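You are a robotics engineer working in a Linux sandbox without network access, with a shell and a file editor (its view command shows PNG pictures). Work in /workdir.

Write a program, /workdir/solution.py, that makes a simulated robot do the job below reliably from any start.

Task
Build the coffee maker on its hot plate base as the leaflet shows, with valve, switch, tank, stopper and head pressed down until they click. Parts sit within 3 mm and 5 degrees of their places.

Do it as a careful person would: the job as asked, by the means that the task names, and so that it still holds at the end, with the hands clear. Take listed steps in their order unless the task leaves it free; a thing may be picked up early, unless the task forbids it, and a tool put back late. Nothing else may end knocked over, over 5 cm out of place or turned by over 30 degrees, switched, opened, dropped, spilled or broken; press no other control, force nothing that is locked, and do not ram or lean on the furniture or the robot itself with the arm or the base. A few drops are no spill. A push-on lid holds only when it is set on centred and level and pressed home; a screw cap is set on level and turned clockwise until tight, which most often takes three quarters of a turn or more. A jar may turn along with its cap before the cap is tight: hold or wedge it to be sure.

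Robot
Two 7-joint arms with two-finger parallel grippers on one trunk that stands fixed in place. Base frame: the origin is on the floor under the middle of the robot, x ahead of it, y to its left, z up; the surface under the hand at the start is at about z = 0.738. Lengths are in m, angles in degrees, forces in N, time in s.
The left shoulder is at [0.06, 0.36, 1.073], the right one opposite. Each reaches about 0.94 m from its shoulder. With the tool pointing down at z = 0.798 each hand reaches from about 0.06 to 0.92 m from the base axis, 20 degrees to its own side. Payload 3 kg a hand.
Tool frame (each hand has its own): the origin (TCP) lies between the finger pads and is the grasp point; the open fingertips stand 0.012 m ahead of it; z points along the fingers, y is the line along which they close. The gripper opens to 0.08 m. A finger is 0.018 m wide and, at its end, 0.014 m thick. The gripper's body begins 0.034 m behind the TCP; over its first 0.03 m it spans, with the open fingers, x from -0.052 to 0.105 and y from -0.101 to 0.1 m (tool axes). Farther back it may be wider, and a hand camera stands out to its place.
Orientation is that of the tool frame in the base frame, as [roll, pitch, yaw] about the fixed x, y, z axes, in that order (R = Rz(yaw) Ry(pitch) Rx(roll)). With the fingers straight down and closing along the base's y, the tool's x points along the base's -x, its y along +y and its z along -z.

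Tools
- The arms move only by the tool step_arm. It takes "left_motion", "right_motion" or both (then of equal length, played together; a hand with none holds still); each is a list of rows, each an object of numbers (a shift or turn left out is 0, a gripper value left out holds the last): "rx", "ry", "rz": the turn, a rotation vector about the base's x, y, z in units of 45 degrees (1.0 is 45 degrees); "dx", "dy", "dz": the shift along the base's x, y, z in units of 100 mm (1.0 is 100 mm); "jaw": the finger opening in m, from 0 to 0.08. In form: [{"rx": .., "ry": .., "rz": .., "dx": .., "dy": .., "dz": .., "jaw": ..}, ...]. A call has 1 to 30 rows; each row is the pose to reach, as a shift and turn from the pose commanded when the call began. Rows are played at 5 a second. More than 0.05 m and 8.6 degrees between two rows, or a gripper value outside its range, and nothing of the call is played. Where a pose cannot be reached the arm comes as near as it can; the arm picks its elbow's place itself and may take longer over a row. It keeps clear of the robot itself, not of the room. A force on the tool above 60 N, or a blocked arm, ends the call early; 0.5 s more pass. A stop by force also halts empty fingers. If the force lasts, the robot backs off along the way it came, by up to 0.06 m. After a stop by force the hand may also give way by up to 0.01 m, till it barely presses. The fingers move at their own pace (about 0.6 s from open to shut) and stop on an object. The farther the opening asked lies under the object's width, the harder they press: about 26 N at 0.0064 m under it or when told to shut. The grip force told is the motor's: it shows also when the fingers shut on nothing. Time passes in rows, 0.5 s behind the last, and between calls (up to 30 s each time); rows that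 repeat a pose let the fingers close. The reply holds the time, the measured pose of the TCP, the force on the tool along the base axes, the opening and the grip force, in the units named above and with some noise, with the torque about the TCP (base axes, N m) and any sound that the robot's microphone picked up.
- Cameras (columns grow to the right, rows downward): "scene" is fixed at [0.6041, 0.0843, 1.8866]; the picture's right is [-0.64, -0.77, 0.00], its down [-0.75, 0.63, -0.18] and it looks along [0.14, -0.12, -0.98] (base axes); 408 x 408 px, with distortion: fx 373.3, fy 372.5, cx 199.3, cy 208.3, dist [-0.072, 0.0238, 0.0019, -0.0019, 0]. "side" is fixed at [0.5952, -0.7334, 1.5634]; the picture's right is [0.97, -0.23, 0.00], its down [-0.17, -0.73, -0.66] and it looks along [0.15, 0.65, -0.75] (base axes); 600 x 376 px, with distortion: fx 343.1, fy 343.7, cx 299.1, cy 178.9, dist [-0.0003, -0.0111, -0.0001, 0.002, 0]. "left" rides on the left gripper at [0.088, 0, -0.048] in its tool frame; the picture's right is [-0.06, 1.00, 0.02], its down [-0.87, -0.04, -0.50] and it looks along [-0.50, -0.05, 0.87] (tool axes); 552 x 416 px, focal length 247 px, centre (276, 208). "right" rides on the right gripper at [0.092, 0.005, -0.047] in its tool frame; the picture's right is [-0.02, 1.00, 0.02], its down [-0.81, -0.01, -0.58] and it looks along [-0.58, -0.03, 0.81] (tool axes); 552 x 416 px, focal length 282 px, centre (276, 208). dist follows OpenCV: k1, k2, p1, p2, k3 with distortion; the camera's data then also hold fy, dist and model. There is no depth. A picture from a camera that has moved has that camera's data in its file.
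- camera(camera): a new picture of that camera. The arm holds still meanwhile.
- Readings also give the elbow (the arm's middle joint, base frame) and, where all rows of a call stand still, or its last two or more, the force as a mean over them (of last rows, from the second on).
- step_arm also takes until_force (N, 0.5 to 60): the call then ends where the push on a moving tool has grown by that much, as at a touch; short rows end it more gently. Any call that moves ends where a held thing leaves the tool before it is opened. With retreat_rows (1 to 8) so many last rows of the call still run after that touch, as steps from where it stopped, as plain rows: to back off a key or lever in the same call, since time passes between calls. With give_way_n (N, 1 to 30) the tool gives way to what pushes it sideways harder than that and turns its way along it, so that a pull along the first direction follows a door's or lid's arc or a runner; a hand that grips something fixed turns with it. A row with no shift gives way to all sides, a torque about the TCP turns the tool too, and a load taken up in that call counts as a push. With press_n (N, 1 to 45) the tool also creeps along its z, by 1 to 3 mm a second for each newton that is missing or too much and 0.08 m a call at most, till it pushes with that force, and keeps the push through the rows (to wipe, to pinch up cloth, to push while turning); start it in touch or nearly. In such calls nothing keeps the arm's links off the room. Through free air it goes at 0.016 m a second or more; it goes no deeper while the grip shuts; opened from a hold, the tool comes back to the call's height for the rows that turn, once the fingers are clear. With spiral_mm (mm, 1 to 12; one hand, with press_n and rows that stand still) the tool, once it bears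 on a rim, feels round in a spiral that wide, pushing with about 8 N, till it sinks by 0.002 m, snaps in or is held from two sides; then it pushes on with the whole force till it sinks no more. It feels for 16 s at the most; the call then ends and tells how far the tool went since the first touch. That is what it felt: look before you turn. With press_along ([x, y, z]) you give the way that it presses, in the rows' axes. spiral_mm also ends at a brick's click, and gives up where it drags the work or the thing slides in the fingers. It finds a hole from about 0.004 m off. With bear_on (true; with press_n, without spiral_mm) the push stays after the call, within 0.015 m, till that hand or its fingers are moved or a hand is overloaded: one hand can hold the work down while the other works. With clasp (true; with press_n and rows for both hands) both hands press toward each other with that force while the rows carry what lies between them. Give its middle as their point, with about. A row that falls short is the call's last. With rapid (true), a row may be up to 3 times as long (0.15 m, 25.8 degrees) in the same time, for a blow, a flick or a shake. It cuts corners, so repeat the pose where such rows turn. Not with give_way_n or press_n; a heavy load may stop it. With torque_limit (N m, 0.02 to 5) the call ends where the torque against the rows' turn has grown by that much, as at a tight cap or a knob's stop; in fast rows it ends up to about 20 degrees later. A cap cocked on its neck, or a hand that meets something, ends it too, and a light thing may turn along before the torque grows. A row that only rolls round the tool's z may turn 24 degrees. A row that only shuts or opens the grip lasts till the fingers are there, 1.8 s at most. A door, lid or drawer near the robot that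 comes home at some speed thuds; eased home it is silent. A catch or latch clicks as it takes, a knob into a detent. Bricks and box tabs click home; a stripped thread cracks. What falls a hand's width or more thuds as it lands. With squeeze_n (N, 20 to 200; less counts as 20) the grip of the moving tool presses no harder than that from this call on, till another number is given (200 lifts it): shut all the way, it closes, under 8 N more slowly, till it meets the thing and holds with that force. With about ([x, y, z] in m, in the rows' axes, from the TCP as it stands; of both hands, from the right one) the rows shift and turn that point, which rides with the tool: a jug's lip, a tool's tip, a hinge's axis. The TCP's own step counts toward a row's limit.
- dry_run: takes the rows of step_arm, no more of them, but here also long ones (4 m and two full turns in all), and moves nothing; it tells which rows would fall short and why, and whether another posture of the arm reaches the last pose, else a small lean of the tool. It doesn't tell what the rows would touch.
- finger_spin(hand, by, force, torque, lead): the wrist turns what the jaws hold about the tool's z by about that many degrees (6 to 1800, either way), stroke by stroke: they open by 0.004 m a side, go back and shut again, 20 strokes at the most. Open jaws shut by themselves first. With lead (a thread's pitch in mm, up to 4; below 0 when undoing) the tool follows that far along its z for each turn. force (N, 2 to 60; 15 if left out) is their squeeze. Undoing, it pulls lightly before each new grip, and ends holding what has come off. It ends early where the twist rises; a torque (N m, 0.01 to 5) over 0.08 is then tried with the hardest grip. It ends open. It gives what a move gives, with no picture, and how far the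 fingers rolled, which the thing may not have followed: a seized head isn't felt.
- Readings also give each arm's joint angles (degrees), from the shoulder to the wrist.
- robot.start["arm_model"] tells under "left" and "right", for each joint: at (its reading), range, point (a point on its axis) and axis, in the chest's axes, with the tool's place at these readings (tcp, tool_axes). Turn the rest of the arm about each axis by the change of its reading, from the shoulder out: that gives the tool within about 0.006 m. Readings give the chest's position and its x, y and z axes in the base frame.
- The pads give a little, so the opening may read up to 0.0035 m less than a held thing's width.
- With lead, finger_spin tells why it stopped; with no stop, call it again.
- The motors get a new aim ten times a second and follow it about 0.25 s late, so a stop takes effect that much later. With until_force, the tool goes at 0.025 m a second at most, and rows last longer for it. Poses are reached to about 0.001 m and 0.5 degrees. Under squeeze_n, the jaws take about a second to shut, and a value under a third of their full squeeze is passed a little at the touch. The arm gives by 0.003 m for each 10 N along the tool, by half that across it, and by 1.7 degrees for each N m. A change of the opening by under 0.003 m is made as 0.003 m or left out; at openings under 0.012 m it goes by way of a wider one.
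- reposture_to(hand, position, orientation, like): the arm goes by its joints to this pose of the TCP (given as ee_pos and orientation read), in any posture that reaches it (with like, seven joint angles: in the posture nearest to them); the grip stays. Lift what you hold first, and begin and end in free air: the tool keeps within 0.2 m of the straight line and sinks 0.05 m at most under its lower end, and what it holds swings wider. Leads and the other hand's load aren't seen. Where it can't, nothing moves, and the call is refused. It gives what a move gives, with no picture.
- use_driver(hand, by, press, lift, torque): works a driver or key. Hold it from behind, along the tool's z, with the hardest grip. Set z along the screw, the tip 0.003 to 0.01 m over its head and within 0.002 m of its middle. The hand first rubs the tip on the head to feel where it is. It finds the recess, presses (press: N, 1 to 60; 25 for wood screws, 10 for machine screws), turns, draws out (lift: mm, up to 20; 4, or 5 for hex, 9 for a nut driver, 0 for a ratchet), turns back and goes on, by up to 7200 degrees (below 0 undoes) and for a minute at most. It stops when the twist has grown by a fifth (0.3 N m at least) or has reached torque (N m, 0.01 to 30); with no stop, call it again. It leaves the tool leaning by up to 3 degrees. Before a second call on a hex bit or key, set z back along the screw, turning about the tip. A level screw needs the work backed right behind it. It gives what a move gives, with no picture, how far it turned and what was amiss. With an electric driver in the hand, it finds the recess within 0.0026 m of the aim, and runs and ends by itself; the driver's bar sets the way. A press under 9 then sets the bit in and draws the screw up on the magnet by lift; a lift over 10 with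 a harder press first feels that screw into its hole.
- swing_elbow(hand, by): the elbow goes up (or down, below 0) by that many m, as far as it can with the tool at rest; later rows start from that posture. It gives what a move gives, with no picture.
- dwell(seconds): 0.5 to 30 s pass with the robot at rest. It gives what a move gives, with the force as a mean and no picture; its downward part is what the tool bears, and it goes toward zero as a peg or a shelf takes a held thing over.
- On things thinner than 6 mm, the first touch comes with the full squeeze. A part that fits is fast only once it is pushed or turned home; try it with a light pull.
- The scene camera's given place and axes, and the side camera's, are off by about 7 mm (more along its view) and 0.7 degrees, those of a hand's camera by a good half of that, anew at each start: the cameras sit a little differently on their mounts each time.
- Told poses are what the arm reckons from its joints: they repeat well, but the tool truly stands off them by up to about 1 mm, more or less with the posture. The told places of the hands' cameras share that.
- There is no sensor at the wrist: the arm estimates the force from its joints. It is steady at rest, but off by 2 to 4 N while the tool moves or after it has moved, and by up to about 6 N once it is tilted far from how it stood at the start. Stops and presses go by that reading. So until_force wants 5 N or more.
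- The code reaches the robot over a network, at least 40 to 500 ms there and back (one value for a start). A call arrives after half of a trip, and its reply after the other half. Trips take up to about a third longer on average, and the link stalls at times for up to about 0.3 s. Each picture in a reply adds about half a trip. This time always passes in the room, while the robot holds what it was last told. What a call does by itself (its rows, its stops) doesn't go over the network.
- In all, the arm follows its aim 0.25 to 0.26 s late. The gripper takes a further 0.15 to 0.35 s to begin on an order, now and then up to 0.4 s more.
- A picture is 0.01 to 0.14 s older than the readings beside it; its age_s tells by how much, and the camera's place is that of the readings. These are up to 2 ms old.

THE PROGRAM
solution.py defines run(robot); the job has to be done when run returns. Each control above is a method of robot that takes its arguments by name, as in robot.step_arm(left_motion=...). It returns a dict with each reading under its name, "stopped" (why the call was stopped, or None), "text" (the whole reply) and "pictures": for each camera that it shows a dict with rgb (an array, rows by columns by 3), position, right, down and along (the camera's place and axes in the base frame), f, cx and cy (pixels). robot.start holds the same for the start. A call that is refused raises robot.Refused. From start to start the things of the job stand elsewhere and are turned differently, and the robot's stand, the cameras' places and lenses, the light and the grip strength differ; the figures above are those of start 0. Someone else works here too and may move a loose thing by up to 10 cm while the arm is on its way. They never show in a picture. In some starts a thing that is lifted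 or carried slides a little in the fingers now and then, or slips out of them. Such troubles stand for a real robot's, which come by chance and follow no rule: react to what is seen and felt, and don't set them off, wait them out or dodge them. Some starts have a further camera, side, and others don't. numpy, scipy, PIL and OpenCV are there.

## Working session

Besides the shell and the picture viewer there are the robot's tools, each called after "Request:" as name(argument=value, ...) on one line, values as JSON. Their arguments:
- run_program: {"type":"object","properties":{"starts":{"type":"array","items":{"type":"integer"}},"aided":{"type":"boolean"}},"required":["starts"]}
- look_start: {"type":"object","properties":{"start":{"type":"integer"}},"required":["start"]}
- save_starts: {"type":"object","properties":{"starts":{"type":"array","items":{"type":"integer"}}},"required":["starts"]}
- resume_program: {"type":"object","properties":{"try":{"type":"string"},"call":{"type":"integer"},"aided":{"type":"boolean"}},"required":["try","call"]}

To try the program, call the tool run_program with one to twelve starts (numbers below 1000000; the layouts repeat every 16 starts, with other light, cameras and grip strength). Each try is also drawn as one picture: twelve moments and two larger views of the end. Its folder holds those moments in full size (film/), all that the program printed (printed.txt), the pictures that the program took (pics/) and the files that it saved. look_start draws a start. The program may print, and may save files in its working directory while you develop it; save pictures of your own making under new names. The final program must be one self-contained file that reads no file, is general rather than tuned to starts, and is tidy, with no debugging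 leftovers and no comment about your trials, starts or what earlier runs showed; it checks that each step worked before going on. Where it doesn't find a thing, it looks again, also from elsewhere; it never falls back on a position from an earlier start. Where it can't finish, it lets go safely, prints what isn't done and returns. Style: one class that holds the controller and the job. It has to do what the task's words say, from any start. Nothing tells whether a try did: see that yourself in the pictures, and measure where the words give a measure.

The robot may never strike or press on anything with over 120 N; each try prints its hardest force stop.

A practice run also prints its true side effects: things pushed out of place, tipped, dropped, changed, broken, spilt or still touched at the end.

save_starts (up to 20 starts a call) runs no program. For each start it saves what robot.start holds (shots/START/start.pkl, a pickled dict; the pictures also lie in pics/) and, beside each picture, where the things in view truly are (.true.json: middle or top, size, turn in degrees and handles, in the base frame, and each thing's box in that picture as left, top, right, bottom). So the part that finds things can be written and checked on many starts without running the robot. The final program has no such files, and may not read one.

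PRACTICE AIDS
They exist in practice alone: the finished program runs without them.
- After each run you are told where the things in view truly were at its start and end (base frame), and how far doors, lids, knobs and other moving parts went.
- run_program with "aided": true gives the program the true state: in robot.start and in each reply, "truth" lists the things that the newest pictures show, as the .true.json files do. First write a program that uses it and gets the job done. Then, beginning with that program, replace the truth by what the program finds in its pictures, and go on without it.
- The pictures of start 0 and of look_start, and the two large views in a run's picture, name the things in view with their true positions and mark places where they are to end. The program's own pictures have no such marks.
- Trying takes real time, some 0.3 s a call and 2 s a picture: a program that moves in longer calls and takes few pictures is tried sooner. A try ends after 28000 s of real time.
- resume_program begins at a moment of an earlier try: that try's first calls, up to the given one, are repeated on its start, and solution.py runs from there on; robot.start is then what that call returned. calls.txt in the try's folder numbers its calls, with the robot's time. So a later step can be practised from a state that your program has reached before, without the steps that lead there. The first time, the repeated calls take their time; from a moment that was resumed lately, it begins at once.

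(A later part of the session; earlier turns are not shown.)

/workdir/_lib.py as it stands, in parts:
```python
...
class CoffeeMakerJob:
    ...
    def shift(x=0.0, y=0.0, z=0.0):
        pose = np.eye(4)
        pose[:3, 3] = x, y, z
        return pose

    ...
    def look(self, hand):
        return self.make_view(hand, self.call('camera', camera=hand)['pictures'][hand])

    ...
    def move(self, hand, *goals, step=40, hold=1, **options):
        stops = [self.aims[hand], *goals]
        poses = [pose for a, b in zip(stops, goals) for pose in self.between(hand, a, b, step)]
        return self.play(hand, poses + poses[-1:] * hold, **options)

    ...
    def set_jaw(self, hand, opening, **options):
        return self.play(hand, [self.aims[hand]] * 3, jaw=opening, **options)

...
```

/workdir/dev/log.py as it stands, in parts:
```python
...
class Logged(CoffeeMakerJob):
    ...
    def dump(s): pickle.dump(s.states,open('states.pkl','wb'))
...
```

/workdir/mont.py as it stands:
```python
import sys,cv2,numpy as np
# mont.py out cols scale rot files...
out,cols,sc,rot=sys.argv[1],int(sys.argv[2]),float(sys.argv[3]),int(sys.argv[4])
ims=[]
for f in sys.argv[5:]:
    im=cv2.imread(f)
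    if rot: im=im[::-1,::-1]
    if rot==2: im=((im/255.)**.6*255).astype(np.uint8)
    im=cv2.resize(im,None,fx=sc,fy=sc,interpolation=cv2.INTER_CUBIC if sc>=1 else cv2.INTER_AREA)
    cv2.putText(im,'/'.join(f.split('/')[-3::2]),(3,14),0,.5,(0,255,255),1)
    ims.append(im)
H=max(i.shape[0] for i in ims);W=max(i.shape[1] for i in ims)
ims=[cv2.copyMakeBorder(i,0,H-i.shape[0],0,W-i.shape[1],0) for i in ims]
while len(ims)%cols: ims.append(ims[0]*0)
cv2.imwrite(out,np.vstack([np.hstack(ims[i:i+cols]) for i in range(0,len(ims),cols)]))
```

```bash
cd /workdir && cat src/e_job.py
```

```text
    # ------------------------------------------------------------------ keeping track of things

    def look_over_bench(self, forward=0):
        views = []
        self.park_both()
        for hand, side in SIDES.items():
            for x, y, z, twist, lean in SURVEY:
                place = self.shift(x + forward, 60 - side * y, z + 40 * ('tube' in self.built))
                self.travel(hand, place @ self.turn(y=lean) @ self.turn(z=-side * twist) @ DOWN, jaw=80)
                views.append(self.look(hand))
            self.park(hand)
        return views

    def survey(self):
        """Finds all parts, and learns from them how the cameras sit, the table's height and the parts' size."""
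        missing = []
        for forward in (0, -45, 30):
            views = self.look_over_bench(forward)
            self.poses, self.mounts, missing = {}, {hand: np.eye(4) for hand in SIDES}, ['base']
            self.set_scale(1.0)
            self.calibrate(views, [], (24, 24, 12, 6, 3))
            self.poses['base'] = self.search('base', views, rise=8).pose
            self.table = self.poses['base'][2, 3]
            if self.calibrate(views, ['base'], (12, 12, 8, 8, 5, 3, 3)) < 0.7:
                self.poses, self.table = {}, TABLE_HEIGHT
                continue
            for name in SEARCH_ORDER:
                found = self.search(name, views)
                if found.score > FOUND:
                    self.poses[name] = found.pose
                    if name + ' stand' in SHAPES:
                        self.poses[name + ' stand'] = self.search(name + ' stand', views, found.pose[:2, 3:] + (-9, 9)).pose
            missing = [name for name in PARTS if name not in self.poses]
            if not missing:
                self.calibrate(views, ['base'] + [name for name in PARTS if name != 'tube'], (4, 3, 2, 2))
                self.sight_tube(views)
                return self.map_bench(views)
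        raise RuntimeError('cannot find the ' + ', '.join(missing))

    def inspect(self, hand, point, distance, count=2):
        """Pictures of a point from several sides."""
        self.make_way_for(hand)
        views = []
        for _ in range(count):
            self.travel(hand, self.vantage(hand, point, distance, views), jaw=80)
            views.append(self.look(hand))
        return views

    def sight_tube(self, views):
        """The tube leans a little in its hole."""
        found = self.fit({'tube': self.poses['tube']}, views, (0.3, 0.3, 0.3, 1, 1, 0), spans=(9, 4, 2.5))
        if found.score > FOUND:
            self.poses['tube'] = found.pose

    def check_loose(self, views, without=None):
        """Notes the loose parts that should be plain to see in the views, but are not."""
        for name in PARTS:
            if name in self.poses and name not in self.built and name != without:
                model, pose = self.models[name], self.poses[name]
                near = [view for view in views if self.project(view, self.apply(pose, model.cloud[::5]))[1].mean() > 0.7
                        and np.linalg.norm((self.eye(view) - pose)[:2, 3]) < 260]
                found = self.fit({name: pose}, near, (2, 2, 0, 0, 0, 2), spans=(4, 2.5))
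                if found.count > 25 and found.score < 0.3:
                    self.lost[name] = pose

    def sight_part(self, name, views):
        """Refines the place of a part that is about to be taken; the last view has to show it there."""
        found = self.fit({name: self.poses[name]}, views[-1:], (2, 2, 0, 0, 0, 3))
        if found.score < FOUND:
            self.lost[name] = self.poses[name]
            raise RuntimeError(f'the {name} is not where it was')
        self.poses[name] = self.fit(found.poses, views, (1.2, 1.2, 0, 0, 0, 3), spans=(4, 2.5)).pose

    def sight_machine(self, views, carrier='base'):
        """Refines the place of all that is built, and then of the part that is to carry the next one."""
        for marks in (('base', 'switch'), ('base', 'switch', 'head')):
            found = self.fit({name: self.poses[name] for name in marks if name in self.built}, views, (1.5, 1.5, 0, 0, 0, 1))
            if found.count > 100:
                break
        if found.score > 0.35:
            change = found.pose @ inv(self.poses['base'])
            self.poses.update({name: change @ self.poses[name] for name in self.built if name in self.poses})
        elif found.count > 60:
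            self.lost['base'] = self.poses['base']
            raise RuntimeError('the base is not where it was')
        if 'tube' in self.built:
            self.sight_tube(views)
        if carrier != 'base':
            own = self.fit({carrier: self.poses[carrier]}, views, (1, 1, 0, 0, 0, 0.5))
            if own.score > FOUND and own.count > 40:
                self.poses[carrier] = own.pose

    def find_again(self, name):
        """Looks for a thing near where it was last known, and then all over the bench."""
        last = self.lost[name]
        hand = 'left' if last[1, 3] > 0 else 'right'
        point = np.r_[last[:2, 3], self.table + 30]
        for reach in (140, 260, None):
            views = self.inspect(hand, point, 150 + reach, 3) if reach else self.look_over_bench()
            area = np.add(point[:2, None], (-reach, reach)) if reach else BENCH
            found = self.search_anyhow(name, views, area)
            if found.score > FOUND:
                self.poses.update(found.poses)
                del self.lost[name]
                return
        raise RuntimeError(f'cannot find the {name}')

    def search_anyhow(self, name, views, area):
        """Searches for the machine as far as it is built, or for a part: in its seat or on the table."""
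        known = self.poses
        group = self.built if name == 'base' else [name]
        self.poses = {other: pose for other, pose in known.items() if other not in group}
        if name == 'base':
            top = 'head' if 'head' in self.built else 'base'
            riders = {other: inv(known[top]) @ known[other] for other in group}
            found = self.search(top, views, area, self.shift(z=known[top][2, 3]), riders=riders)
        else:
            found = self.search(name, views, area, rise=2 * (name + ' stand' in SHAPES))
            if found.score < 0.85:
                found = max(found, self.search_fallen(name, views, area), key=lambda fit: fit.merit)
            if found.score < FOUND and PARTS[name].on in self.built:
                found = self.fit({name: self.seat(name)}, views, (3, 3, 4, 3, 3, 3))
        self.poses = known
        return found

    # ------------------------------------------------------------------ handling a part

    def make_way_for(self, hand):
        self.park('left' if hand == 'right' else 'right')

    def carried(self):
        return self.tool(self.held.hand) @ self.held.pose

    def grasp(self, plan):
        """Takes hold of a part; it is then bound for its seat, or for a spot on the table."""
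        name, hand, grip = plan.name, plan.hand, plan.pick
        self.make_way_for(hand)
        self.failed_grips.append((name, hand, grip.kind))
        self.travel(hand, self.over(self.poses[name], grip, 60), jaw=grip.opening)
        self.failed_grips.pop()
        view = self.look(hand)
        self.sight_part(name, [view])
        self.check_loose([view], without=name)
        if self.lost:
            raise RuntimeError('something nearby was moved')
        self.move(hand, self.over(self.poses[name], grip, 28), step=12)
        self.sight_part(name, [view, self.look(hand)])
        goal = self.poses[name] @ grip.pose
        self.move(hand, self.over(self.poses[name], grip, 24))
        if not self.lower(hand, goal, 2) and (self.tool(hand) - goal)[2, 3] > 2.5:
            self.lost[name] = self.poses[name]
            raise RuntimeError('the fingers met something')
        off = inv(goal) @ self.tool(hand)
        self.set_jaw(hand, 0)
        if abs(self.width(hand) - grip.width) > min(2.5, 0.7 * grip.width):
            self.set_jaw(hand, grip.opening)
            self.failed_grips.append((name, hand, grip.kind))
            self.lost[name] = self.poses[name]
            raise RuntimeError('the grasp missed')
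        # The jaws centre the part between them; across that line it stays as it lay.
        pose = inv(plan.place.pose @ self.shift(off[0, 3], 0, off[2, 3]) @ self.turn(y=self.rotation(off)[1]))
        self.held = Record(hand=hand, name=name, pose=pose, grip=plan.place, width=self.width(hand),
                           origin=self.poses.pop(name) @ grip.pose @ inv(plan.place.pose), spot=plan.spot, misses=0)

    def pick(self, plan):
        self.grasp(plan)
        pose = self.held.pose
        self.rise(plan.hand, 60)
        self.check_grip(self.look(plan.hand))
        slide = self.held.pose @ inv(pose)
        if max(np.linalg.norm(slide[:3, 3]), np.linalg.norm(self.rotation(slide))) > 9:
            self.bind_for_origin()

    def bind_for_origin(self):
        """Has a badly held part put back, so that it can be taken anew."""
        if self.held.name + ' stand' not in SHAPES:
            self.held.spot = self.held.origin

    def check_grip(self, view=None):
        """Makes sure that the part is still held, and sees whether it has slid in the fingers."""
        held = self.held
        if self.width(held.hand) < max(held.width - 4, 0.4 * held.width):
            self.lost[held.name], self.held = self.carried(), None
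            raise RuntimeError(f'the {held.name} slipped out')
        if not view:
            return
        pose = held.pose
        score = self.fit({held.name: view.tool @ pose}, [view], FIRM, view.tool, (4, 3, 2.5)).score
        if score > 0.55:
            return
        # The simplest account of the picture is taken: a slide, else a slide with a swing.
        bar = max(score + 0.25, 0.65)
        for slack, swing, drop in [(SLID, 0, 0), *product([SWUNG], (0, -10, 10, -20, 20), range(0, 31, 6))]:
            guess = self.shift(z=-drop) @ view.tool @ self.turn(y=swing) @ pose
            found = self.fit({held.name: guess}, [view], slack, view.tool, (20, 12, 7, 4, 2.5))
            if found.score > bar:
                bar, held.pose = found.score + 0.05, inv(view.tool) @ found.pose
            if bar > 0.85:
                break

    def let_go(self):
        """Opens the jaws; the hand first rises a little, or its fingertips would drag the part aside."""
        held, pose = self.held, self.carried()
        self.rise(held.hand, 1.2 + np.clip((self.tool(held.hand) - self.aims[held.hand])[2, 3], 0, 15))
        self.set_jaw(held.hand, held.grip.opening)
        self.poses[held.name], self.held = pose, None
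        self.move(held.hand, self.over(self.aims[held.hand] @ inv(held.grip.pose), held.grip, 50), step=12)

    def set_down(self):
        held = self.held
        self.travel(held.hand, self.shift(z=50) @ held.spot @ inv(held.pose))
        self.check_grip(self.look(held.hand))
        self.move(held.hand, self.shift(z=20) @ held.spot @ inv(held.pose), step=10)
        self.lower(held.hand, self.shift(z=-0.8) @ held.spot @ inv(held.pose))
        self.let_go()
        if held.spot[2, 3] < self.table + 15 and self.tilt(held.spot) < LYING:
            self.poses[held.name] = self.upright(self.poses[held.name])

    def nudge(self, name):
        """Moves a part that sits a little off to the middle of its seat."""
        seat = self.seat(name)
        plan = self.plan(name, self.poses, [seat])
        if not plan:
            raise RuntimeError('there is no way to set it right')
        if PARTS[name].round:
            seat = seat @ self.turn(z=self.yaw(inv(seat) @ self.poses[name]))
        plan.place = plan.pick
        self.grasp(plan)
        self.rise(plan.hand, 1)
        self.lower(plan.hand, self.shift(z=0.5) @ seat @ inv(self.held.pose))
        self.let_go()
        self.review(plan.hand, name)

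    def descend(self, target):
        """Goes down till the part bears on something; gives how high over the target that is."""
        height = np.inf
        for _ in range(4):
            before, height = height, (self.carried() - target)[2, 3]
            if height < 2 or height > before - 1:
                break
            self.rise(self.held.hand, -height - 8, step=2 if height < 30 else 5, until_force=6)
            self.check_grip()
        return (self.carried() - target)[2, 3]

    def mouth(self, name):
        """The pose at which a part starts to go in; the tank and the spray arm have to meet the tube's top."""
        seat = self.seat(name)
        top = self.apply(inv(seat) @ self.poses['tube'], UP * self.models['tube'].high[2]) if name in ON_TUBE else None
        if name == 'tank':
            seat = seat @ self.shift(*top[:2])
        elif name == 'arm':
            swing = -np.degrees(0.75 * top[1] / SOCKET_TO_SADDLE)
            seat = seat @ self.shift(*top[:2]) @ self.turn(z=swing) @ self.shift(x=-ON_TUBE[name] * self.scale)
        return self.shift(z=PARTS[name].entry * self.scale) @ seat

    def bring(self):
        """Carries the part over its seat and lines it up there by sight."""
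        hand, name = self.held.hand, self.held.name
        self.travel(hand, self.shift(z=30) @ self.mouth(name) @ inv(self.held.pose))
        view = self.look(hand)
        self.check_grip(view)
        if name in ('tank', 'cover'):
            self.travel(hand, self.side_look(view))
            self.sight_machine([self.look(hand)], PARTS[name].on)
            self.travel(hand, self.shift(z=30) @ self.mouth(name) @ inv(self.held.pose))
            self.check_grip(self.look(hand))
        else:
            self.sight_machine([view], PARTS[name].on)
            self.move(hand, self.shift(z=12) @ self.mouth(name) @ inv(self.held.pose), step=8, until_force=8)
            view = self.look(hand)
            self.check_grip(view)
            self.sight_machine([view], PARTS[name].on)

    def thread(self):
        """Dabs the part down at points around the tube's top till it slips over it."""
        hand, name = self.held.hand, self.held.name
        mouth, pitch = self.mouth(name), 2.2 if name == 'tank' else 1.8
        dabs = sorted(((a + b / 2, 0.866 * b) for a, b in product(range(-3, 4), repeat=2)), key=np.linalg.norm)
        for dab in dabs[:19]:
            aim = self.shift(*pitch * np.array(dab)) @ mouth @ inv(self.held.pose)
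            self.move(hand, self.shift(z=7) @ aim, step=8)
            self.lower(hand, self.shift(z=3) @ aim, 2)
            if self.descend(self.shift(z=-3) @ mouth) < -1:
                across = (self.seat(name) - self.carried())[:2, 3]
                swing = self.turn(z=self.yaw(self.seat(name) @ inv(mouth)))
                here = self.shift(*self.carried()[:3, 3])
                return self.move(hand, self.shift(*across) @ here @ swing @ inv(here) @ self.aims[hand], step=2)
            self.rise(hand, 9)
        raise RuntimeError('it does not go over the tube')

    def insert(self):
        """Lowers the part into its seat, feels for the hole if need be, and presses it till it clicks."""
        hand, name = self.held.hand, self.held.name
        part, seat = PARTS[name], self.seat(name)
        self.clicked = False
        if name in ON_TUBE:
            self.thread()
        else:
            self.lower(hand, self.shift(z=3) @ self.mouth(name) @ inv(self.held.pose))
        height = self.descend(seat)
        if part.lip and height > ENGAGED * part.lip and not self.clicked:
            self.play(hand, [self.aims[hand]] * 3, press_n=10, spiral_mm=3, press_along=[0, 0, -1])
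            self.aims[hand] = self.tool(hand)
            height = self.descend(seat)
        if part.push and height < part.lip - CHAMFER:
            self.press(hand)
        self.check_grip(None if self.clicked or not part.push else self.look(hand))
        enough = 15 if name in ('cone', 'mesh') else max(4, ENGAGED * part.lip)
        if not self.clicked and (name == 'head' or (self.carried() - seat)[2, 3] > enough):
            raise RuntimeError('it did not go in')

    def push_home(self, name):
        """Presses on a part that sits in its seat with the fingertips."""
        height, turn, opening = PARTS[name].push
        cloud = self.obstacles(self.poses, without=name, grain=3.0)
        pushes = [(hand, Record(pose=self.turn(z=a) @ self.shift(z=height * self.scale + TIP + 3) @ self.turn(y=lean) @ DOWN,
                                opening=opening, cost=abs(lean) / 3, slant=False))
                  for hand, a, lean in product(SIDES, range(turn, 360, 180 if opening else 30), (0, -10, 10))]
        costs = [push.cost + self.rate(hand, push, self.poses[name], 40, cloud) for hand, push in pushes]
        if min(costs) == np.inf:
            raise RuntimeError('there is no way to press on it')
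        hand, push = pushes[np.argmin(costs)]
        self.make_way_for(hand)
        self.travel(hand, self.over(self.poses[name], push, 40), jaw=opening)
        self.sight_part(name, [self.look(hand)])
        self.lower(hand, self.poses[name] @ push.pose)
        self.rise(hand, -16, step=2, until_force=6)
        self.press(hand)
        self.rise(hand, 50)
        self.poses[name][2, 3] = self.seat(name)[2, 3]
        self.review(hand, name)

    def review(self, hand, name):
        """Looks at a part that was put in, and at the machine; a jug is looked at along with its stopper."""
        model, spin = self.models[name], not PARTS[name].round
        riders = {'stopper': inv(self.poses[name]) @ self.seat('stopper')} if name == 'jug' and 'stopper' in self.built else {}
        views = self.inspect(hand, self.apply(self.poses[name], (*model.centre[:2], model.high[2] + 6)), 170 + model.radius / 2)
        self.sight_machine(views, PARTS[name].on)
        found, sunk = (self.fit({name: pose, **{other: pose @ place for other, place in riders.items()}},
                                views, (across, across, 1, 1, 1, 3 * spin), spans=(10, 5, 2.5))
                       for pose, across in ((self.poses[name], 4), (self.seat(name), 1)))
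        if sunk.score > found.score + 0.05:
            found = sunk
        if found.score > FOUND:
            self.poses.update(found.poses)
        elif not self.clicked:
            self.lost[name] = self.poses[name]
            raise RuntimeError(f'the {name} is not to be seen in its seat')

    def in_seat(self, name, height, across, angle=4):
        off = inv(self.seat(name)) @ self.poses[name]
        turn = self.tilt(off) if PARTS[name].round else np.linalg.norm(self.rotation(off))
        return np.linalg.norm(off[:2, 3]) < across and abs(off[2, 3]) < height and turn < angle

    # ------------------------------------------------------------------ the job

    def advance(self, name):
        """Does the next thing that a part needs; tells whether it is then in place."""
        for other in list(self.lost):
            self.find_again(other)
        if not self.held and PARTS[name].push and name != 'head' and self.in_seat(name, PARTS[name].lip - 1.5, 3.5):
            self.push_home(name)
            return self.clicked
        if not self.held and not PARTS[name].push and self.in_seat(name, 2.5, 6, 12):
            return True
        if not self.held:
            if name in TWOFOLD and abs(self.yaw(inv(self.seat(name)) @ self.poses[name])) > 90:
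                self.poses[name] = self.poses[name] @ self.turn(z=180)
            plan = self.plan(name, self.poses)
            if not plan and name == 'tube' and self.tilt(self.poses[name]) > 70:
                self.poses[name] = self.poses[name] @ self.shift(z=self.models[name].high[2]) @ self.turn(y=180)
                plan = self.plan(name, self.poses)
            self.pick(plan or self.detour(name))
        self.held.misses += 1
        if self.held.misses > 2:
            self.bind_for_origin()
        if self.held.spot is not None:
            self.set_down()
            return False
        hand = self.held.hand
        self.bring()
        self.insert()
        self.let_go()
        self.review(hand, name)
        return self.clicked if PARTS[name].push else self.in_seat(name, 2.5, 6, 12)

    def back_off(self):
        """Lifts a hand that is down among the things; a part that is built in stays where it is."""
        if self.held and self.held.name in self.built:
            self.let_go()
        cloud = self.obstacles(self.poses)
        for hand in SIDES:
            load = self.held if self.held and self.held.hand == hand else None
            for _ in range(6):
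                if self.clearance(hand, self.tool(hand), self.width(hand), cloud, load) > 15:
                    break
                self.rise(hand, 40)

    def centre(self, name, limits=(1.3, 1.5, 1.8)):
        """Sees to it that a part with play sits well within its tolerance; the stopper takes the jug along."""
        if name == 'stopper':
            self.poses['jug'][:2, 3] = self.seat('jug')[:2, 3]
        if name in LOOSE_FIT:
            for across in limits:
                if self.in_seat(name, 2.5, across, 1.8 * across):
                    break
                self.nudge(name)
            if not self.in_seat(name, 2.5, 2.5):
                raise RuntimeError('it does not stay in its place')
            self.poses[name] = self.shift(z=self.seat(name)[2, 3] - self.table) @ self.upright(self.poses[name])
        elif name != 'tube':
            self.poses[name] = self.seat(name)
        return True

    def install(self, name):
        pressed = self.clicked and PARTS[name].push and not self.held
        return (pressed or self.advance(name)) and self.centre(name)

    def recheck(self, name):
        """Looks again at a loose part that later steps may have jolted, and sets it right."""
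        self.review('right' if self.poses['base'][1, 0] < 0 else 'left', name)
        return self.centre(name, (1.8, 2.0))

    def persist(self, step, name):
        """Goes on with a step through troubles; tells whether it came to be done."""
        self.clicked = False
        for _ in range(TRIES):
            try:
                if self.held:
                    self.check_grip()
                self.back_off()
                if step(name):
                    return True
            except (RuntimeError, self.robot.Refused) as trouble:
                print(f'{name}: {trouble}')
        return False

    def build(self):
        self.survey()
        for name in PARTS:
            if not self.persist(self.install, name):
                return
            self.built.append(name)
            if name == 'head':
                self.persist(self.recheck, 'jug')
        if not self.persist(self.recheck, 'jug'):
            self.built.remove('jug')

    def put_back(self):
        if self.held:
            self.held.spot = self.held.origin
            self.set_down()

    def park_both(self):
        for hand in SIDES:
            self.park(hand)

    def run(self):
        for step in (self.build, self.back_off, self.put_back, self.back_off, self.park_both):
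            try:
                step()
            except (RuntimeError, self.robot.Refused) as trouble:
                print('Stopped:', trouble)
        left = [name for name in PARTS if name not in self.built]
        print('Not done: ' + ', '.join(left) if left else 'The coffee maker is built.')
```

```bash
cd /workdir; cat dev/x3.py; cat lg.py; ls runs/020_start130; grep -n -i "force" runs/020_start130/calls.txt | head -20
```

```text
import sys
_print=print
class X(Logged):
    def note(s,*a): s.log('>',s.n,*a)
    def fit(s,g,views,slack,*a,**k):
        f=super().fit(g,views,slack,*a,**k);who=sys._getframe(1).f_code.co_name;n=next(iter(g))
        if who!='search' and (who!='check_loose' or f.count>25 and f.score<.5):
            fr=a[0] if a else k.get('frame',g[n]);s.log('   ',who,n,'%.2f'%f.score,f.count,s.six(inv(fr)@f.pose@inv(g[n])@fr))
        return f
    def search(s,n,*a,**k):
        f=super().search(n,*a,**k);s.log('    search',n,'%.2f'%f.score,f.count,s.six(f.pose));return f
    def survey(s):
        if s.resumed: return
        super().survey()
        if s.truth: s.note('survey scale %.3f/%.3f table %.1f/%.0f'%(s.scale,s.truth[LONG['base']]['size'][0]/.211,s.table,s.truth[LONG['base']]['foot_top_z'][0]*1000))
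    def where(s,tag):
        if s.held: s.log('   ',tag,s.six(inv(s.seat(s.held.name))@s.carried()),'true',s.rel(s.held.name))
    def rel(s,n):
        if LONG[n] not in s.truth: return ''
        b=s.true_pose('base');t=s.truth[LONG[n]];k=s.poses;s.poses={'base':b}
        for m in PARTS: s.poses[m]=s.seat(m)
        p=s.poses[n];s.poses=k
        return f1(np.r_[s.apply(inv(p),np.array(t['centre'])*1000)-s.models[n].centre,t['tilt'],0 if PARTS[n].round else (t['yaw']-s.yaw(b)+180)%360-180])
    def pick(s,p):
        n,spot=p.name,p.spot
        s.note('pick',n,p.hand,'%.0f'%p.cost,s.six(p.pick.pose@DOWN),'' if spot is None else 'to '+s.six(spot));super().pick(p)
    def nudge(s,n):
        s.note('nudge',n);super().nudge(n)
    def descend(s,t):
        s.where('over');h=super().descend(t);s.where('down');return h
    def review(s,h,n):
        super().review(h,n);s.note('review',n,s.six(inv(s.seat(n))@s.poses[n]),'true',s.rel(n),s.clicked)
    def advance(s,n):
        try: return super().advance(n)
        except Exception as e: s.note('TROUBLE',n,str(e)[:200]);raise
    def persist(s,step,n):
        if step.__name__=='install' and n in s.built: s.built.remove(n);return True
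        return super().persist(step,n)
    def centre(s,n,*a):
        try: return super().centre(n,*a)
        except Exception as e: s.note('TROUBLE',n,str(e)[:200]);raise
def run(robot):
    s=X(robot)
    try: s.run()
    except Exception: traceback.print_exc(file=s.out);print('CRASH')
    if s.truth:
        s.call('camera',camera='scene');s.note('END',*[n+s.rel(n) for n in s.built[1:]],'cpu %.0f'%(time.process_time()-s.t0))
    s.dump();s.out.flush()
import sys,re,glob
# lg.py RUN from to : compact log between calls
a,b=int(sys.argv[2]),int(sys.argv[3]);n=0
for l in open(glob.glob(f'runs/{sys.argv[1]}/log.txt')[0]):
    m=re.match(r'  #(\d+)',l)
    if m: n=int(m[1])
    if a<=n<=b:
        l=re.sub(r", 'stopped in row.*",'}',l.strip());l=re.sub(r'-?0\.0\b','0',l) if 0 else re.sub(r'(?<![\d.])-?0\.0\b','0',l)
        if len(sys.argv)<5: l=re.sub(r' q [-\d ]+',' ',l)
        print(l.replace('step ','').replace("'until_force'",'u').replace("'stopped': ",'')[:260])
calls.txt
film
film.png
log.txt
pics
printed.txt
solution.py
states.pkl
texts.txt
```

```bash
cd /workdir && grep -n -i -o -E ".{0,200}136.{0,10} N.{0,300}" runs/020_start130/texts.txt | head -3; grep -n -i "above\|over 60\|blocked" runs/020_start130/log.txt | cut -c1-330 | head
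```

```text
2959:stops so far: 1, the hardest at 136 N
2960:stopped in row 1 (right hand): the force on the tool passed its limit at 136 N (the readings are from after the stop); the commanded pose is now the measured one
2981:stops so far: 1, the hardest at 136 N
```

```bash
cd /workdir && grep -n "passed its limit" runs/020_start130/log.txt | cut -c1-100; sed -n 2940,2962p runs/020_start130/texts.txt | cut -c1-220;  grep -c "passed its limit" runs/01[4-9]*/texts.txt runs/020*/texts.txt | grep -v ":0"
```

```text
306:  #193 step r 3 [0.0 0.0 0.0]  -> [749.5 -55.0 848.7] F [-5.8 -3.0 20.4] w14.8 g46 q 10 72 -16 5
left_wrist_force: [2.1, 0.7, 0.4]
left_mean force: [0.87, 0.78, 0.73]
left_wrist_torque: [-0.11, 0.12, -0.08]
left_width: 0.0795
left_finger_force: 0.0
left_joint angles: [-4.3, -24.9, -3.6, 139.2, -1.8, 65.6, -7.0]
left_elbow: [0.0008, 0.3609, 1.394]
right_ee_pos: [0.7495, -0.055, 0.8487]
right_orientation: [180.0, -5.1, -51.2]
right_wrist_force: [-2.2, -1.1, 3.0]
right_mean force: [-5.81, -2.99, 20.45]
right_wrist_torque: [0.48, 0.2, -0.06]
right_width: 0.0148
right_finger_force: 45.8
right_joint angles: [17.5, 52.3, 10.4, 72.7, -16.1, 55.3, -95.8]
right_elbow: [0.341, -0.2561, 1.202]
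right joints allow a turn about the tool's z of: [240.0, -120.0]
chest position: [0.0001, -0.0001, 1.0729]
chest axes: [[1.0, 0.0, -0.0001], [0.0, 1.0, 0.0003], [0.0001, -0.0003, 1.0]]
stops so far: 1, the hardest at 136 N
stopped in row 1 (right hand): the force on the tool passed its limit at 136 N (the readings are from after the stop); the commanded pose is now the measured one
194 step_arm time: 406.1
left_ee_pos: [0.4703, 0.4202, 1.1048]
runs/014_start10/texts.txt:2
runs/016_start108/texts.txt:1
runs/018_start111/texts.txt:1
runs/020_start130/texts.txt:1
```

```bash
cd /workdir && python3 lg.py 020_start130 176 203; grep -h "passed its limit" runs/014_start10/texts.txt runs/016_start108/texts.txt runs/018_start111/texts.txt;  grep -h -B2 "passed its limit" runs/016_start108/log.txt runs/018_start111/log.txt | cut -c1-200; cat src/a_shapes.py
```

```text
#176 r 3 [0 -0.5 -2.9] {u: 8} -> [683.5 -22.8 868.7] F [0.9 1.0 0.2] w5.3 g46 
#177 r 3 [0.3 0.3 -2.6] {u: 8} -> [684.3 -22.1 865.3] F [-0.2 0.4 -0.5] w5.3 g46 
over [0 0.1 6.0 -0.1 0.1 -0.2] true [-2.2 0.5 6.5 0 2.0]
#178 r 10 [0 0 -14.0] {u: 6} -> [684.5 -22.2 859.4] F [2.2 -1.2 2.3] w5.3 g46 {'TOUCH'}
down [0.3 0.2 0.1 -0.2 0 -0.2] true [-2.2 0.5 0.5 0 2.0]
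#179 r 3 [0 0 1.2]  -> [684.0 -21.7 860.5] F [2.3 -0.2 0.9] w5.3 g46 
#180 r 3 [0 0 0]  -> [684.0 -21.7 860.5] F [2.1 0.3 1.6] w14.3 g0 
#181 r 8 [0 0 50.0]  -> [684.1 -22.6 910.7] F [1.4 -1.3 1.1] w14.3 g0 
#182 r 8 [64.0 -41.5 76.2]  -> [747.5 -63.4 986.9] F [-0.9 1.1 -0.9] w80.1 g0 
#183 cam right
#184 r 8 [-93.8 32.1 8.0]  -> [654.2 -31.2 994.4] F [-0.9 1.2 -0.6] w80.1 g0 
#185 cam right
sight_machine base 1.00 367 [0.7 -0.1 0 0 0 0.3]
sight_tube tube 0.92 48 [0 0 -0.1 -0.2 0.1 0]
<genexpr> jug 0.77 408 [-2.2 0.5 -0.2 0.2 -0.2 3.2]
<genexpr> jug 0.79 389 [-1.2 0.4 -0.1 -0.1 -0.9 2.6]
> 185 review jug [-2.6 0.6 -0.1 0 -0.2 2.7] true [-3.0 1.1 0.5 0 2.0] False
> 185 nudge jug
#186 r 12 [93.9 -22.6 -86.4]  -> [747.8 -54.0 908.8] F [-0.1 1.6 -0.9] w25.2 g0 
#187 cam right
sight_part jug 0.83 228 [0.6 0.8 0 0 0 0]
sight_part jug 0.83 227 [0 0 0 0 0 0]
#188 r 6 [1.0 0 -32.0]  -> [749.2 -54.4 876.4] F [0.7 1.6 0.3] w25.2 g0 
#189 cam right
sight_part jug 0.79 151 [0.1 -0.3 0 0 0 -0.1]
sight_part jug 0.82 379 [0 0.2 0 0 0 -0.1]
#190 r 3 [-0.2 -0.2 -4.0]  -> [749.0 -54.3 872.5] F [-0.4 2.4 -0.2] w25.2 g0 
#191 r 8 [0 0 -21.5] {u: 8} -> [749.1 -54.2 851.1] F [-0.7 1.7 -0.6] w25.2 g0 
#192 r 3 [0 -0.4 -2.6] {u: 8} -> [749.1 -54.1 848.9] F [-1.3 1.8 1.0] w25.2 g0 
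#193 r 3 [0 0 0]  -> [749.5 -55.0 848.7] F [-5.8 -3.0 20.4] w14.8 g46 {'the force on the tool passed its limit at 136 N (the readings are from after the stop)', 'stops so far': '1, the hardest at 136 N'}
#194 r 3 [0 0 1.0]  -> [749.1 -54.1 850.7] F [0.6 2.6 0.3] w15.1 g0 {'stops so far': '1, the hardest at 136 N'}
#195 r 3 [-2.2 -3.2 -0.1] {u: 8} -> [746.6 -56.8 850.1] F [-0.1 1.4 -0.6] w15.1 g0 {'stops so far': '1, the hardest at 136 N'}
#196 r 3 [0.5 -1.0 -0.5] {u: 8} -> [747.4 -57.8 849.9] F [0 2.0 0] w15.1 g0 {'stops so far': '1, the hardest at 136 N'}
#197 r 3 [0 -0.3 -0.4] {u: 8} -> [747.5 -58.4 849.3] F [0.5 2.3 1.0] w15.1 g0 {'stops so far': '1, the hardest at 136 N'}
#198 r 3 [0 0 1.8]  -> [747.5 -58.4 851.5] F [0.7 1.2 0.3] w15.1 g0 {'stops so far': '1, the hardest at 136 N'}
#199 r 3 [0 0 0]  -> [747.5 -58.5 851.4] F [0.7 1.2 0.4] w24.9 g0 {'stops so far': '1, the hardest at 136 N'}
#200 r 8 [0 0 50.0]  -> [747.2 -58.3 900.9] F [-1.3 0.5 -1.8] w24.9 g0 {'stops so far': '1, the hardest at 136 N'}
#201 r 6 [13.4 8.3 86.9]  -> [761.3 -50.4 988.2] F [-1.1 0.9 1.1] w79.8 g0 {'stops so far': '1, the hardest at 136 N'}
#202 cam right
#203 r 8 [-97.2 -19.2 8.0]  -> [663.7 -69.1 996.1] F [1.5 0.9 -1.8] w79.8 g0 {'stops so far': '1, the hardest at 136 N'}
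stopped in row 5 (left hand): the force on the tool passed its limit at 60 N (the readings are from after the stop); the commanded pose is now the measured one
stopped in row 6 (left hand): the force on the tool passed its limit at 60 N (the readings are from after the stop); the commanded pose is now the measured one
stopped in row 3 (left hand): the force on the tool passed its limit at 60 N (the readings are from after the stop); the commanded pose is now the measured one
stopped in row 7 (left hand): the force on the tool passed its limit at 60 N (the readings are from after the stop); the commanded pose is now the measured one
  #89 step l 7 [-0.9 0.4 -5.0]  -> [727.4 93.2 783.5] F [-1.3 0.6 13.5] w13.6 g63 q -6 90 -3 32 45 
  #90 step l 7 [-0.9 0.4 -5.0]  -> [727.6 93.4 782.3] F [-4.2 2.1 21.0] w13.6 g63 q -6 90 -3 32 45 
  #91 step l 7 [-1.2 0.6 -5.0]  -> [727.5 93.2 778.8] F [1.2 -0.6 -1.0] w13.6 g63 q -6 90 -3 31 45 {'stopped': 'the force on the tool passed its limit at 60 N (the readings are from after the stop)', 
--
  #97 step l 7 [-0.8 0.4 -5.0]  -> [686.6 10.1 811.7] F [-2.7 0.4 20.9] w0.0 g34 q 7 82 -7 48 24 
  #98 step l 7 [-1.0 0.5 -5.0]  -> [686.5 9.9 811.6] F [-4.6 1.3 29.1] w0.0 g34 q 7 83 -7 48 24 
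  #99 step l 7 [-1.2 0.6 -5.0]  -> [683.8 10.6 802.2] F [-3.8 -2.2 31.6] w0.0 g0 q 7 83 -7 47 24 {'stopped': 'the force on the tool passed its limit at 60 N (the readings are from after the stop)', 'h
"""Builds the coffee maker on its hot plate base with two arms and their hand cameras.

Every part is a small model of coloured solids.  The models are searched for and fitted to the
edges in the pictures, and they also serve to plan grasps that are in reach and touch nothing else.
Inside the program lengths are in mm and angles in degrees; a pose is a 4 x 4 matrix.
"""
from itertools import product
from types import SimpleNamespace as Record

import cv2
import numpy as np
from numpy.linalg import inv
from scipy.spatial import ConvexHull, KDTree
from scipy.spatial.transform import Rotation

COLOURS = {
    'table': (125, 142, 130), 'unknown': (0, 0, 0), 'black': (42, 42, 42), 'hole': (8, 8, 8),
    'grey': (68, 70, 76), 'copper': (172, 85, 45), 'red': (170, 25, 35), 'blue': (35, 100, 185),
    'cream': (185, 185, 165), 'white': (195, 195, 190), 'yellow': (110, 85, 5),
    'steel': (125, 142, 130), 'silver': (130, 132, 135), 'clear': (119, 138, 150),
    'gap': (85, 92, 85), 'navy': (20, 55, 135),
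}

# How the main colours look against the table: log brightness, red / green, blue / green; and their spread.
TINTS = {
    'black': ((-1.05, 0.05, 0.04), (0.7, 0.09, 0.06)), 'grey': ((-0.38, 0.075, 0.07), (0.38, 0.035, 0.045)),
    'copper': ((-0.27, 0.6, -0.3), (0.3, 0.22, 0.22)), 'red': ((-0.43, 1.05, -0.05), (0.35, 0.3, 0.2)),
    'cream': ((0.3, 0.11, 0.0), (0.35, 0.045, 0.05)), 'white': ((0.45, 0.1, 0.04), (0.2, 0.045, 0.05)),
    'yellow': ((-0.85, 0.32, -0.68), (0.45, 0.18, 0.28)), 'clear': ((-0.09, -0.04, 0.115), (0.3, 0.06, 0.05)),
    'blue': ((-0.1, -0.28, 0.43), (0.28, 0.16, 0.15)), 'navy': ((-0.7, -0.45, 0.65), (0.45, 0.28, 0.28)),
    'paper': ((0, 0.11, 0.02), (1.2, 0.06, 0.06)), 'table': ((0, 0, 0), (0.35, 0.035, 0.035)),
}

# Solids are ('box', colour, x range, y range, z range[, corner radius]),
# ('frame', colour, x range, y range, z range, wall) and ('lathe', colour, (x, y), [(r, z), ...]).
# The machine's x runs from the tank to the hot plate; the first solid has the part's main colour.
SHAPES = {
    'base': [
        ('box', 'black', (-105.3, 105.3), (-73.2, 73.2), (0, 32.6), 8.3),
        ('frame', 'black', (-102.7, -31.6), (-63.8, 63.8), (32.6, 39.7), 2.3),
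        ('lathe', 'black', (39.2, 0), [(49.3, 32.6), (49.3, 37.2), (44.7, 37.2), (44.7, 32.6)]),
        ('lathe', 'grey', (39.2, 0), [(0, 35.9), (44.7, 35.9)]),
        ('lathe', 'copper', (-67.3, 0), [(5.1, 33.1), (8.3, 33.1)]),
        ('lathe', 'hole', (-67.3, 0), [(0, 33.1), (5.1, 33.1)]),
        ('lathe', 'copper', (-67.3, -35.2), [(6.1, 33.1), (9.3, 33.1)]),
        ('lathe', 'hole', (-67.3, -35.2), [(0, 33.1), (6.1, 33.1)]),
        ('box', 'hole', (73.4, 94.2), (-63.3, -48.1), (30, 32.7)),
    ],
    'switch': [
        ('box', 'red', (-9.3, 9.3), (-6.2, 6.2), (19.3, 26.1), 3),
        ('box', 'red', (-7.7, 7.7), (-4.8, 4.8), (26.1, 27.8)),
        ('box', 'black', (-11.6, 11.6), (-8.7, 8.7), (15.8, 19.3)),
        ('box', 'black', (-9.6, 9.6), (-6.6, 6.6), (0, 15.8)),
    ],
    'valve': [
        ('lathe', 'blue', (0, 0), [(0, 0), (5.7, 0), (5.7, 13.4), (7.1, 13.4), (7.1, 30.2), (5.1, 33), (0, 33)]),
    ],
    'tube': [
        ('lathe', 'copper', (0, 0), [(0, 0), (4.8, 0), (4.8, 201), (0, 201)]),
    ],
    'tank': [
        ('frame', 'clear', (-32.1, 32.1), (-60.4, 60.4), (0, 155.8), 2.3),
        ('box', 'clear', (-32.1, 32.1), (-60.4, 60.4), (0, 2.2)),
        ('lathe', 'gap', (0, 0), [(0, 2.4), (6.4, 2.4)]),
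        ('lathe', 'gap', (0, -35.2), [(0, 2.4), (8.4, 2.4)]),
        *[('box', 'white', (-19.5, 19.5), (-60.7, -60), (z, z + 10.4)) for z in (33.2, 60.6, 87.9, 115.3)],
    ],
    'jug': [
        ('lathe', 'black', (0, 0), [(37.9, 79.5), (37.9, 92.4), (34, 92.4), (34, 79.4)]),
        ('box', 'black', (36.1, 79.5), (-7.9, 7.9), (78.7, 90.3)),
        ('box', 'black', (70.5, 83.9), (-8.8, 8.8), (25, 87.3), 4.7),
        ('lathe', 'steel', (0, 0), [(0, 0), (44, 0), (44, 60), (37.9, 79.5)]),
        ('lathe', 'silver', (0, 0), [(0, 2), (42, 2), (42, 60), (36, 79.5)]),
    ],
    'stopper': [
        ('lathe', 'black', (0, 0), [(0, 0), (31.8, 0), (31.8, 7.2), (38.1, 7.2), (38.1, 9.4), (35.7, 10.9), (0, 10.9)]),
        ('lathe', 'grey', (0, 0), [(11, 10.9), (11, 22.5), (0, 22.5)]),
    ],
    'head': [
        ('frame', 'black', (-99.1, 99.1), (-62.5, 62.5), (7.5, 46.3), 2.2),
        ('frame', 'black', (-96, -38), (-57, 57), (0, 10.8), 3.5),
        ('frame', 'black', (-97, 97), (-59.5, 59.5), (7.5, 10.8), 8),
        ('frame', 'black', (-18, 98), (-59, 59), (7.5, 10.8), 11.5),
        ('box', 'black', (-42.5, -17), (-58, 58), (7.5, 10.8)),
        ('lathe', 'black', (40.5, 0), [(49.2, 7.5), (49.2, 0), (45.9, 0), (45.9, 10.8), (57.5, 10.8)]),
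        ('box', 'black', (-26.5, -20), (-10.7, 10.7), (10.8, 30.5)),
        ('box', 'black', (-26.5, -20), (-10.7, -7.5), (30.5, 40)),
        ('box', 'black', (-26.5, -20), (7.5, 10.7), (30.5, 40)),
        ('box', 'steel', (-94, 94), (-62.9, -62), (17.3, 38.5)),
        ('box', 'black', (-8, 6), (-49, -35), (7.5, 10.8)),
        ('box', 'black', (-8, 6), (35, 49), (7.5, 10.8)),
        ('box', 'black', (76, 90), (-49, -35), (7.5, 10.8)),
        ('box', 'black', (76, 90), (35, 49), (7.5, 10.8)),
    ],
    'cone': [
        ('lathe', 'grey', (0, 0), [(0, 0), (24.2, 0), (45.3, 31.8), (45.3, 42.4), (51.6, 42.4), (51.6, 45.6),
                                   (45.3, 45.6), (45.3, 56.1), (42, 56.1), (42, 31), (21.5, 2.5), (0, 2.5)]),
    ],
    'mesh': [
        ('lathe', 'yellow', (0, 0), [(21.9, 2), (40.5, 31.4), (40.5, 47.6)]),
        ('lathe', 'yellow', (0, 0), [(36.9, 47.6), (36.9, 28.7), (19.9, 2.5)]),
        ('lathe', 'black', (0, 0), [(40.5, 47.6), (40.5, 52.5), (36.9, 52.5), (36.9, 47.6)]),
        ('lathe', 'black', (0, 0), [(0, 0), (21.9, 0), (21.9, 2), (19.9, 2.5), (0, 2.5)]),
        ('box', 'black', (-37.6, 37.6), (-3.8, 3.8), (40.3, 52.5)),
    ],
    'arm': [
        ('box', 'white', (-52, 45), (-6.8, 6.8), (4.5, 12.6)),
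        ('lathe', 'white', (-56, 0), [(0, 0), (8.7, 0), (8.7, 13.9), (7.2, 15), (0, 15)]),
        ('lathe', 'white', (50.7, 0), [(0, 0), (10.5, 0), (13.6, 2.8), (13.6, 12.8), (11.4, 15), (0, 15)]),
    ],
    'cover': [
        ('box', 'black', (-99.3, 99.3), (-62.4, 62.4), (6.9, 9.5), 3.5),
        ('box', 'black', (-95.3, 95.3), (-59, 59), (0, 6.9), 3.8),
        ('box', 'unknown', (-28, 28), (-6.2, 6.2), (9.5, 25.3), 4),
        ('box', 'silver', (-28, 28), (-6.2, 6.2), (25.3, 25.6), 4),
    ],
    'valve stand': [('box', 'cream', (-29, 29), (-19, 19), (0, 15.8))],
    'tube stand': [('box', 'cream', (-29, 29), (-19, 19), (0, 43.8))],
    'finger': [
        ('box', 'unknown', (-10.5, 10.5), (-1, 15.5), (-11, 11.5)),
        ('box', 'unknown', (-11.5, 11.5), (4, 22), (-20, -9)),
        ('box', 'unknown', (-12.5, 12.5), (6, 28), (-45, -18)),
    ],
    'palm': [
        ('box', 'unknown', (-22, 22), (-102, 102), (-50, -34)),
        ('box', 'unknown', (-32, 32), (-104, 104), (-125, -50)),
        ('box', 'unknown', (-53, -20), (-20, 20), (-90, -43)),
        ('box', 'unknown', (66, 114), (-22, 22), (-90, -42)),
        ('box', 'unknown', (20, 80), (-14, 14), (-108, -66)),
        ('box', 'unknown', (-60, 60), (-60, 60), (-260, -108)),
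    ],
}
```

```bash
cd /workdir && cat build.py; ls dev; cat dev/logged.py 2>/dev/null | head -70
```

```text
import sys,glob
parts=['src/a_shapes.py','src/a2_consts.py']+sorted(glob.glob('src/[b-h]_*.py'))
s=''.join(open(f).read() for f in parts).rstrip('\n')+'\n'
import os,pickle,base64,zlib
if os.environ.get('RES'):
    r,n=os.environ['RES'].split(':');S=pickle.load(open(f'runs/{r}/states.pkl','rb'))
    s+='\nRESUME=%r,%r\n'%(int(n),base64.b64encode(zlib.compress(pickle.dumps({**S[int(n)],'backdrop':pickle.dumps(S['backdrop'].astype('f4').round())}))))
if len(sys.argv)>1: s+='\n\n'+''.join(open(f).read()+'\n' for f in ['dev/log.py']+sys.argv[1:])
else: s+='\n\ndef run(robot):\n    CoffeeMakerJob(robot).run()\n'
open('solution.py','w').write(s);compile(s,'solution.py','exec');print(len(s.splitlines()),'lines')
log.py
x1.py
x2.py
x3.py
x4.py
```

```bash
cd /workdir && cat dev/log.py; cat > dev/e1.py <<'E'
def run(robot):
    s=Logged(robot);h='right'
    s.look(h)
    for k in range(4):
        s.set_jaw(h,0)
        s.look(h) if k==0 else 0
        s.set_jaw(h,25)
        s.move(h,s.aims[h]@s.shift(y=2*(-1)**k))
    s.dump();s.out.flush()
E
RES=020_start130:192 python3 build.py dev/e1.py
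```

```text
import pickle,time,traceback
np.set_printoptions(precision=2,suppress=True,linewidth=200)
LONG=dict(base='hot plate base',tube='riser tube',jug='steel jug',cone='filter cone',mesh='mesh filter',arm='spray arm',cover='top cover',valve='inlet valve',switch='rocker switch',tank='water tank',stopper='jug stopper',head='brew head')
def f1(v): return '['+' '.join('%.1f'%a for a in np.ravel(v))+']'
class Logged(CoffeeMakerJob):
    def __init__(s,robot):
        s.n=0;s.out=open('log.txt','w');s.full=open('texts.txt','w');s.truth={t['name']:t for t in robot.start.get('truth',[])};s.t0=time.process_time();s.states={}
        robot.start.setdefault('arm_model',{h:{'point':[[.06,.36*g,0]]} for h,g in SIDES.items()})
        super().__init__(robot);s.resumed='RESUME' in globals()
        if s.resumed:
            import base64,zlib
            s.n=RESUME[0];vars(s).update({k:pickle.loads(v) for k,v in pickle.loads(zlib.decompress(base64.b64decode(RESUME[1]))).items()});s.set_scale(s.scale)
    def log(s,*a): print(*a,file=s.out,flush=True)
    def six(s,p): return f1(np.r_[p[:3,3],s.rotation(p)])
    def call(s,control,**a):
        s.states[s.n]={k:pickle.dumps(v) for k,v in vars(s).items() if k in('poses','mounts','scale','table','built','held','brackets','aims','lost','room','clicked')}
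        s.states[s.n]['reply']=pickle.dumps({k:v for k,v in s.reply.items() if k!='pictures'})
        s.states['backdrop']=s.backdrop
        r=super().call(control,**a);s.n+=1
        print(s.n,control,r['text'],file=s.full,flush=True)
        for t in r.get('truth',[]): s.truth[t['name']]=t
        h=a.get('hand') or ('left' if 'left_motion' in a else 'right')
        extra={k:v for k,v in r.items() if not k.startswith(('left','right','chest')) and k not in('text','time','pictures','truth') and v}
        if 'stopped' in extra: extra['stopped']=extra['stopped'].split('): ',1)[-1].replace('the force on the tool changed by as much as was asked','TOUCH').split('; the commanded')[0]
        if control=='camera': s.log('  #%d cam'%s.n,a['camera'],extra or '')
        elif control=='dry_run': s.log('  #%d dry'%s.n,extra)
        else:
            rows=a.get(h+'_motion',[{}])
            s.log('  #%d'%s.n,control[:4],h[0],len(rows),f1([rows[-1].get(k,0)*100 for k in('dx','dy','dz')]),{k:v for k,v in a.items() if 'motion' not in k and control=='step_arm'} or '','->',f1(s.tool(h)[:3,3]),'F',f1(s.force(h)),'w%.1f'%s.width(h),'g%.0f'%r[h+'_finger_force'],'q',*[int(q) for q in r[h+'_joint angles'][2:]],extra or '')
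        return r
    def dump(s): pickle.dump(s.states,open('states.pkl','wb'))
    def true_pose(s,n):
        t=s.truth[LONG[n]];c=s.models[n].centre
        return s.shift(*np.array(t['centre'])*1000)@s.turn(z=t['yaw'])@s.shift(*-c)
1639 lines
```

Request:
resume_program(try="020_start130", call=192, aided=true)

```text
start 130: the program ran to its end; ended at 423 s after 14 calls; force stops 1, the hardest at 60 N; side effects: the hand isn't clear of cm jug; picture: runs/021_start130/film.png
truly, at the start (base frame, m): hot plate base middle [0.697, 0.011, 0.752], turned -54.0 degrees; riser tube middle [0.884, -0.007, 0.832], turned -92.0 degrees; steel jug middle [0.891, -0.137, 0.777], turned -79.0 degrees; filter cone middle [0.843, -0.333, 0.76], turned -124.0 degrees; mesh filter middle [0.688, -0.413, 0.758], turned -117.0 degrees; spray arm middle [0.599, -0.225, 0.74], turned -98.0 degrees; top cover middle [0.665, 0.365, 0.746], turned -96.0 degrees; inlet valve middle [0.635, 0.19, 0.752], turned -92.0 degrees; rocker switch middle [0.787, -0.193, 0.747], turned -109.0 degrees; water tank middle [0.81, 0.18, 0.808], turned -85.0 degrees; jug stopper middle [0.699, -0.283, 0.744], turned -83.0 degrees; brew head middle [0.826, 0.363, 0.755], turned -91.0 degrees
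truly, at the end (base frame, m): hot plate base middle [0.696, 0.011, 0.752], turned -53.0 degrees; riser tube middle [0.658, 0.063, 0.846], turned 8.0 degrees; steel jug middle [0.73, -0.031, 0.812], turned -52.0 degrees; filter cone middle [0.843, -0.333, 0.76], turned -124.0 degrees; mesh filter middle [0.688, -0.413, 0.758], turned -117.0 degrees; spray arm middle [0.599, -0.225, 0.74], turned -98.0 degrees; top cover middle [0.665, 0.365, 0.746], turned -96.0 degrees; inlet valve middle [0.631, 0.043, 0.766], turned -56.0 degrees; rocker switch middle [0.702, -0.085, 0.764], turned -53.0 degrees; water tank middle [0.658, 0.063, 0.839], turned -53.0 degrees; jug stopper middle [0.699, -0.283, 0.744], turned -83.0 degrees; brew head middle [0.826, 0.363, 0.755], turned -91.0 degrees; leaflet middle [1.063, -0.337, 0.865], turned -88.0 degrees
```

```bash
cd /workdir && python3 lg.py 021_start130 190 210; ls runs/021_start130/pics; python3 mont.py pics/m.png 2 1.5 2 runs/021_start130/pics/*right.png
```

```text
#193 cam right
#194 r 3 [0 0 0]  -> [749.3 -54.1 849.9] F [-3.4 0 7.1] w14.6 g46 {'the force on the tool passed its limit at 60 N (the readings are from after the stop)', 'stops so far': '1, the hardest at 60 N'}
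#195 cam right
#196 r 3 [0 0 0]  -> [749.4 -54.0 849.7] F [-0.9 2.3 -0.2] w24.6 g0 {'stops so far': '1, the hardest at 60 N'}
#197 r 3 [-1.6 -1.3 0]  -> [748.1 -55.9 849.7] F [-0.7 2.4 0.2] w24.6 g0 {'stops so far': '1, the hardest at 60 N'}
#198 r 3 [0 0 0]  -> [748.1 -55.7 850.0] F [-0.3 2.7 1.3] w14.6 g46 {'stops so far': '1, the hardest at 60 N'}
#199 r 3 [0 0 0]  -> [748.2 -55.7 849.1] F [0.3 1.7 0.5] w24.6 g0 {'stops so far': '1, the hardest at 60 N'}
#200 r 3 [1.6 1.3 0]  -> [749.1 -53.6 849.2] F [0.2 1.2 -0.1] w24.6 g0 {'stops so far': '1, the hardest at 60 N'}
#201 r 3 [0 0 0]  -> [749.6 -54.3 849.2] F [1.2 0.6 -0.7] w14.8 g46 {'stops so far': '1, the hardest at 60 N'}
#202 r 3 [0 0 0]  -> [749.6 -54.3 849.2] F [1.2 0.8 -1.3] w24.9 g0 {'stops so far': '1, the hardest at 60 N'}
#203 r 3 [-1.6 -1.3 0]  -> [747.9 -55.1 849.0] F [-0.2 1.3 -0.9] w24.9 g0 {'stops so far': '1, the hardest at 60 N'}
#204 r 3 [0 0 0]  -> [747.9 -55.5 849.7] F [-0.2 1.0 1.6] w14.6 g47 {'stops so far': '1, the hardest at 60 N'}
#205 r 3 [0 0 0]  -> [747.7 -55.7 849.2] F [0.3 1.0 1.4] w24.6 g0 {'stops so far': '1, the hardest at 60 N'}
#206 r 3 [1.6 1.3 0]  -> [749.6 -54.0 849.0] F [-1.2 1.5 -0.6] w24.6 g0 {'stops so far': '1, the hardest at 60 N'}
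226_right.json
226_right.png
228_right.json
228_right.png
```

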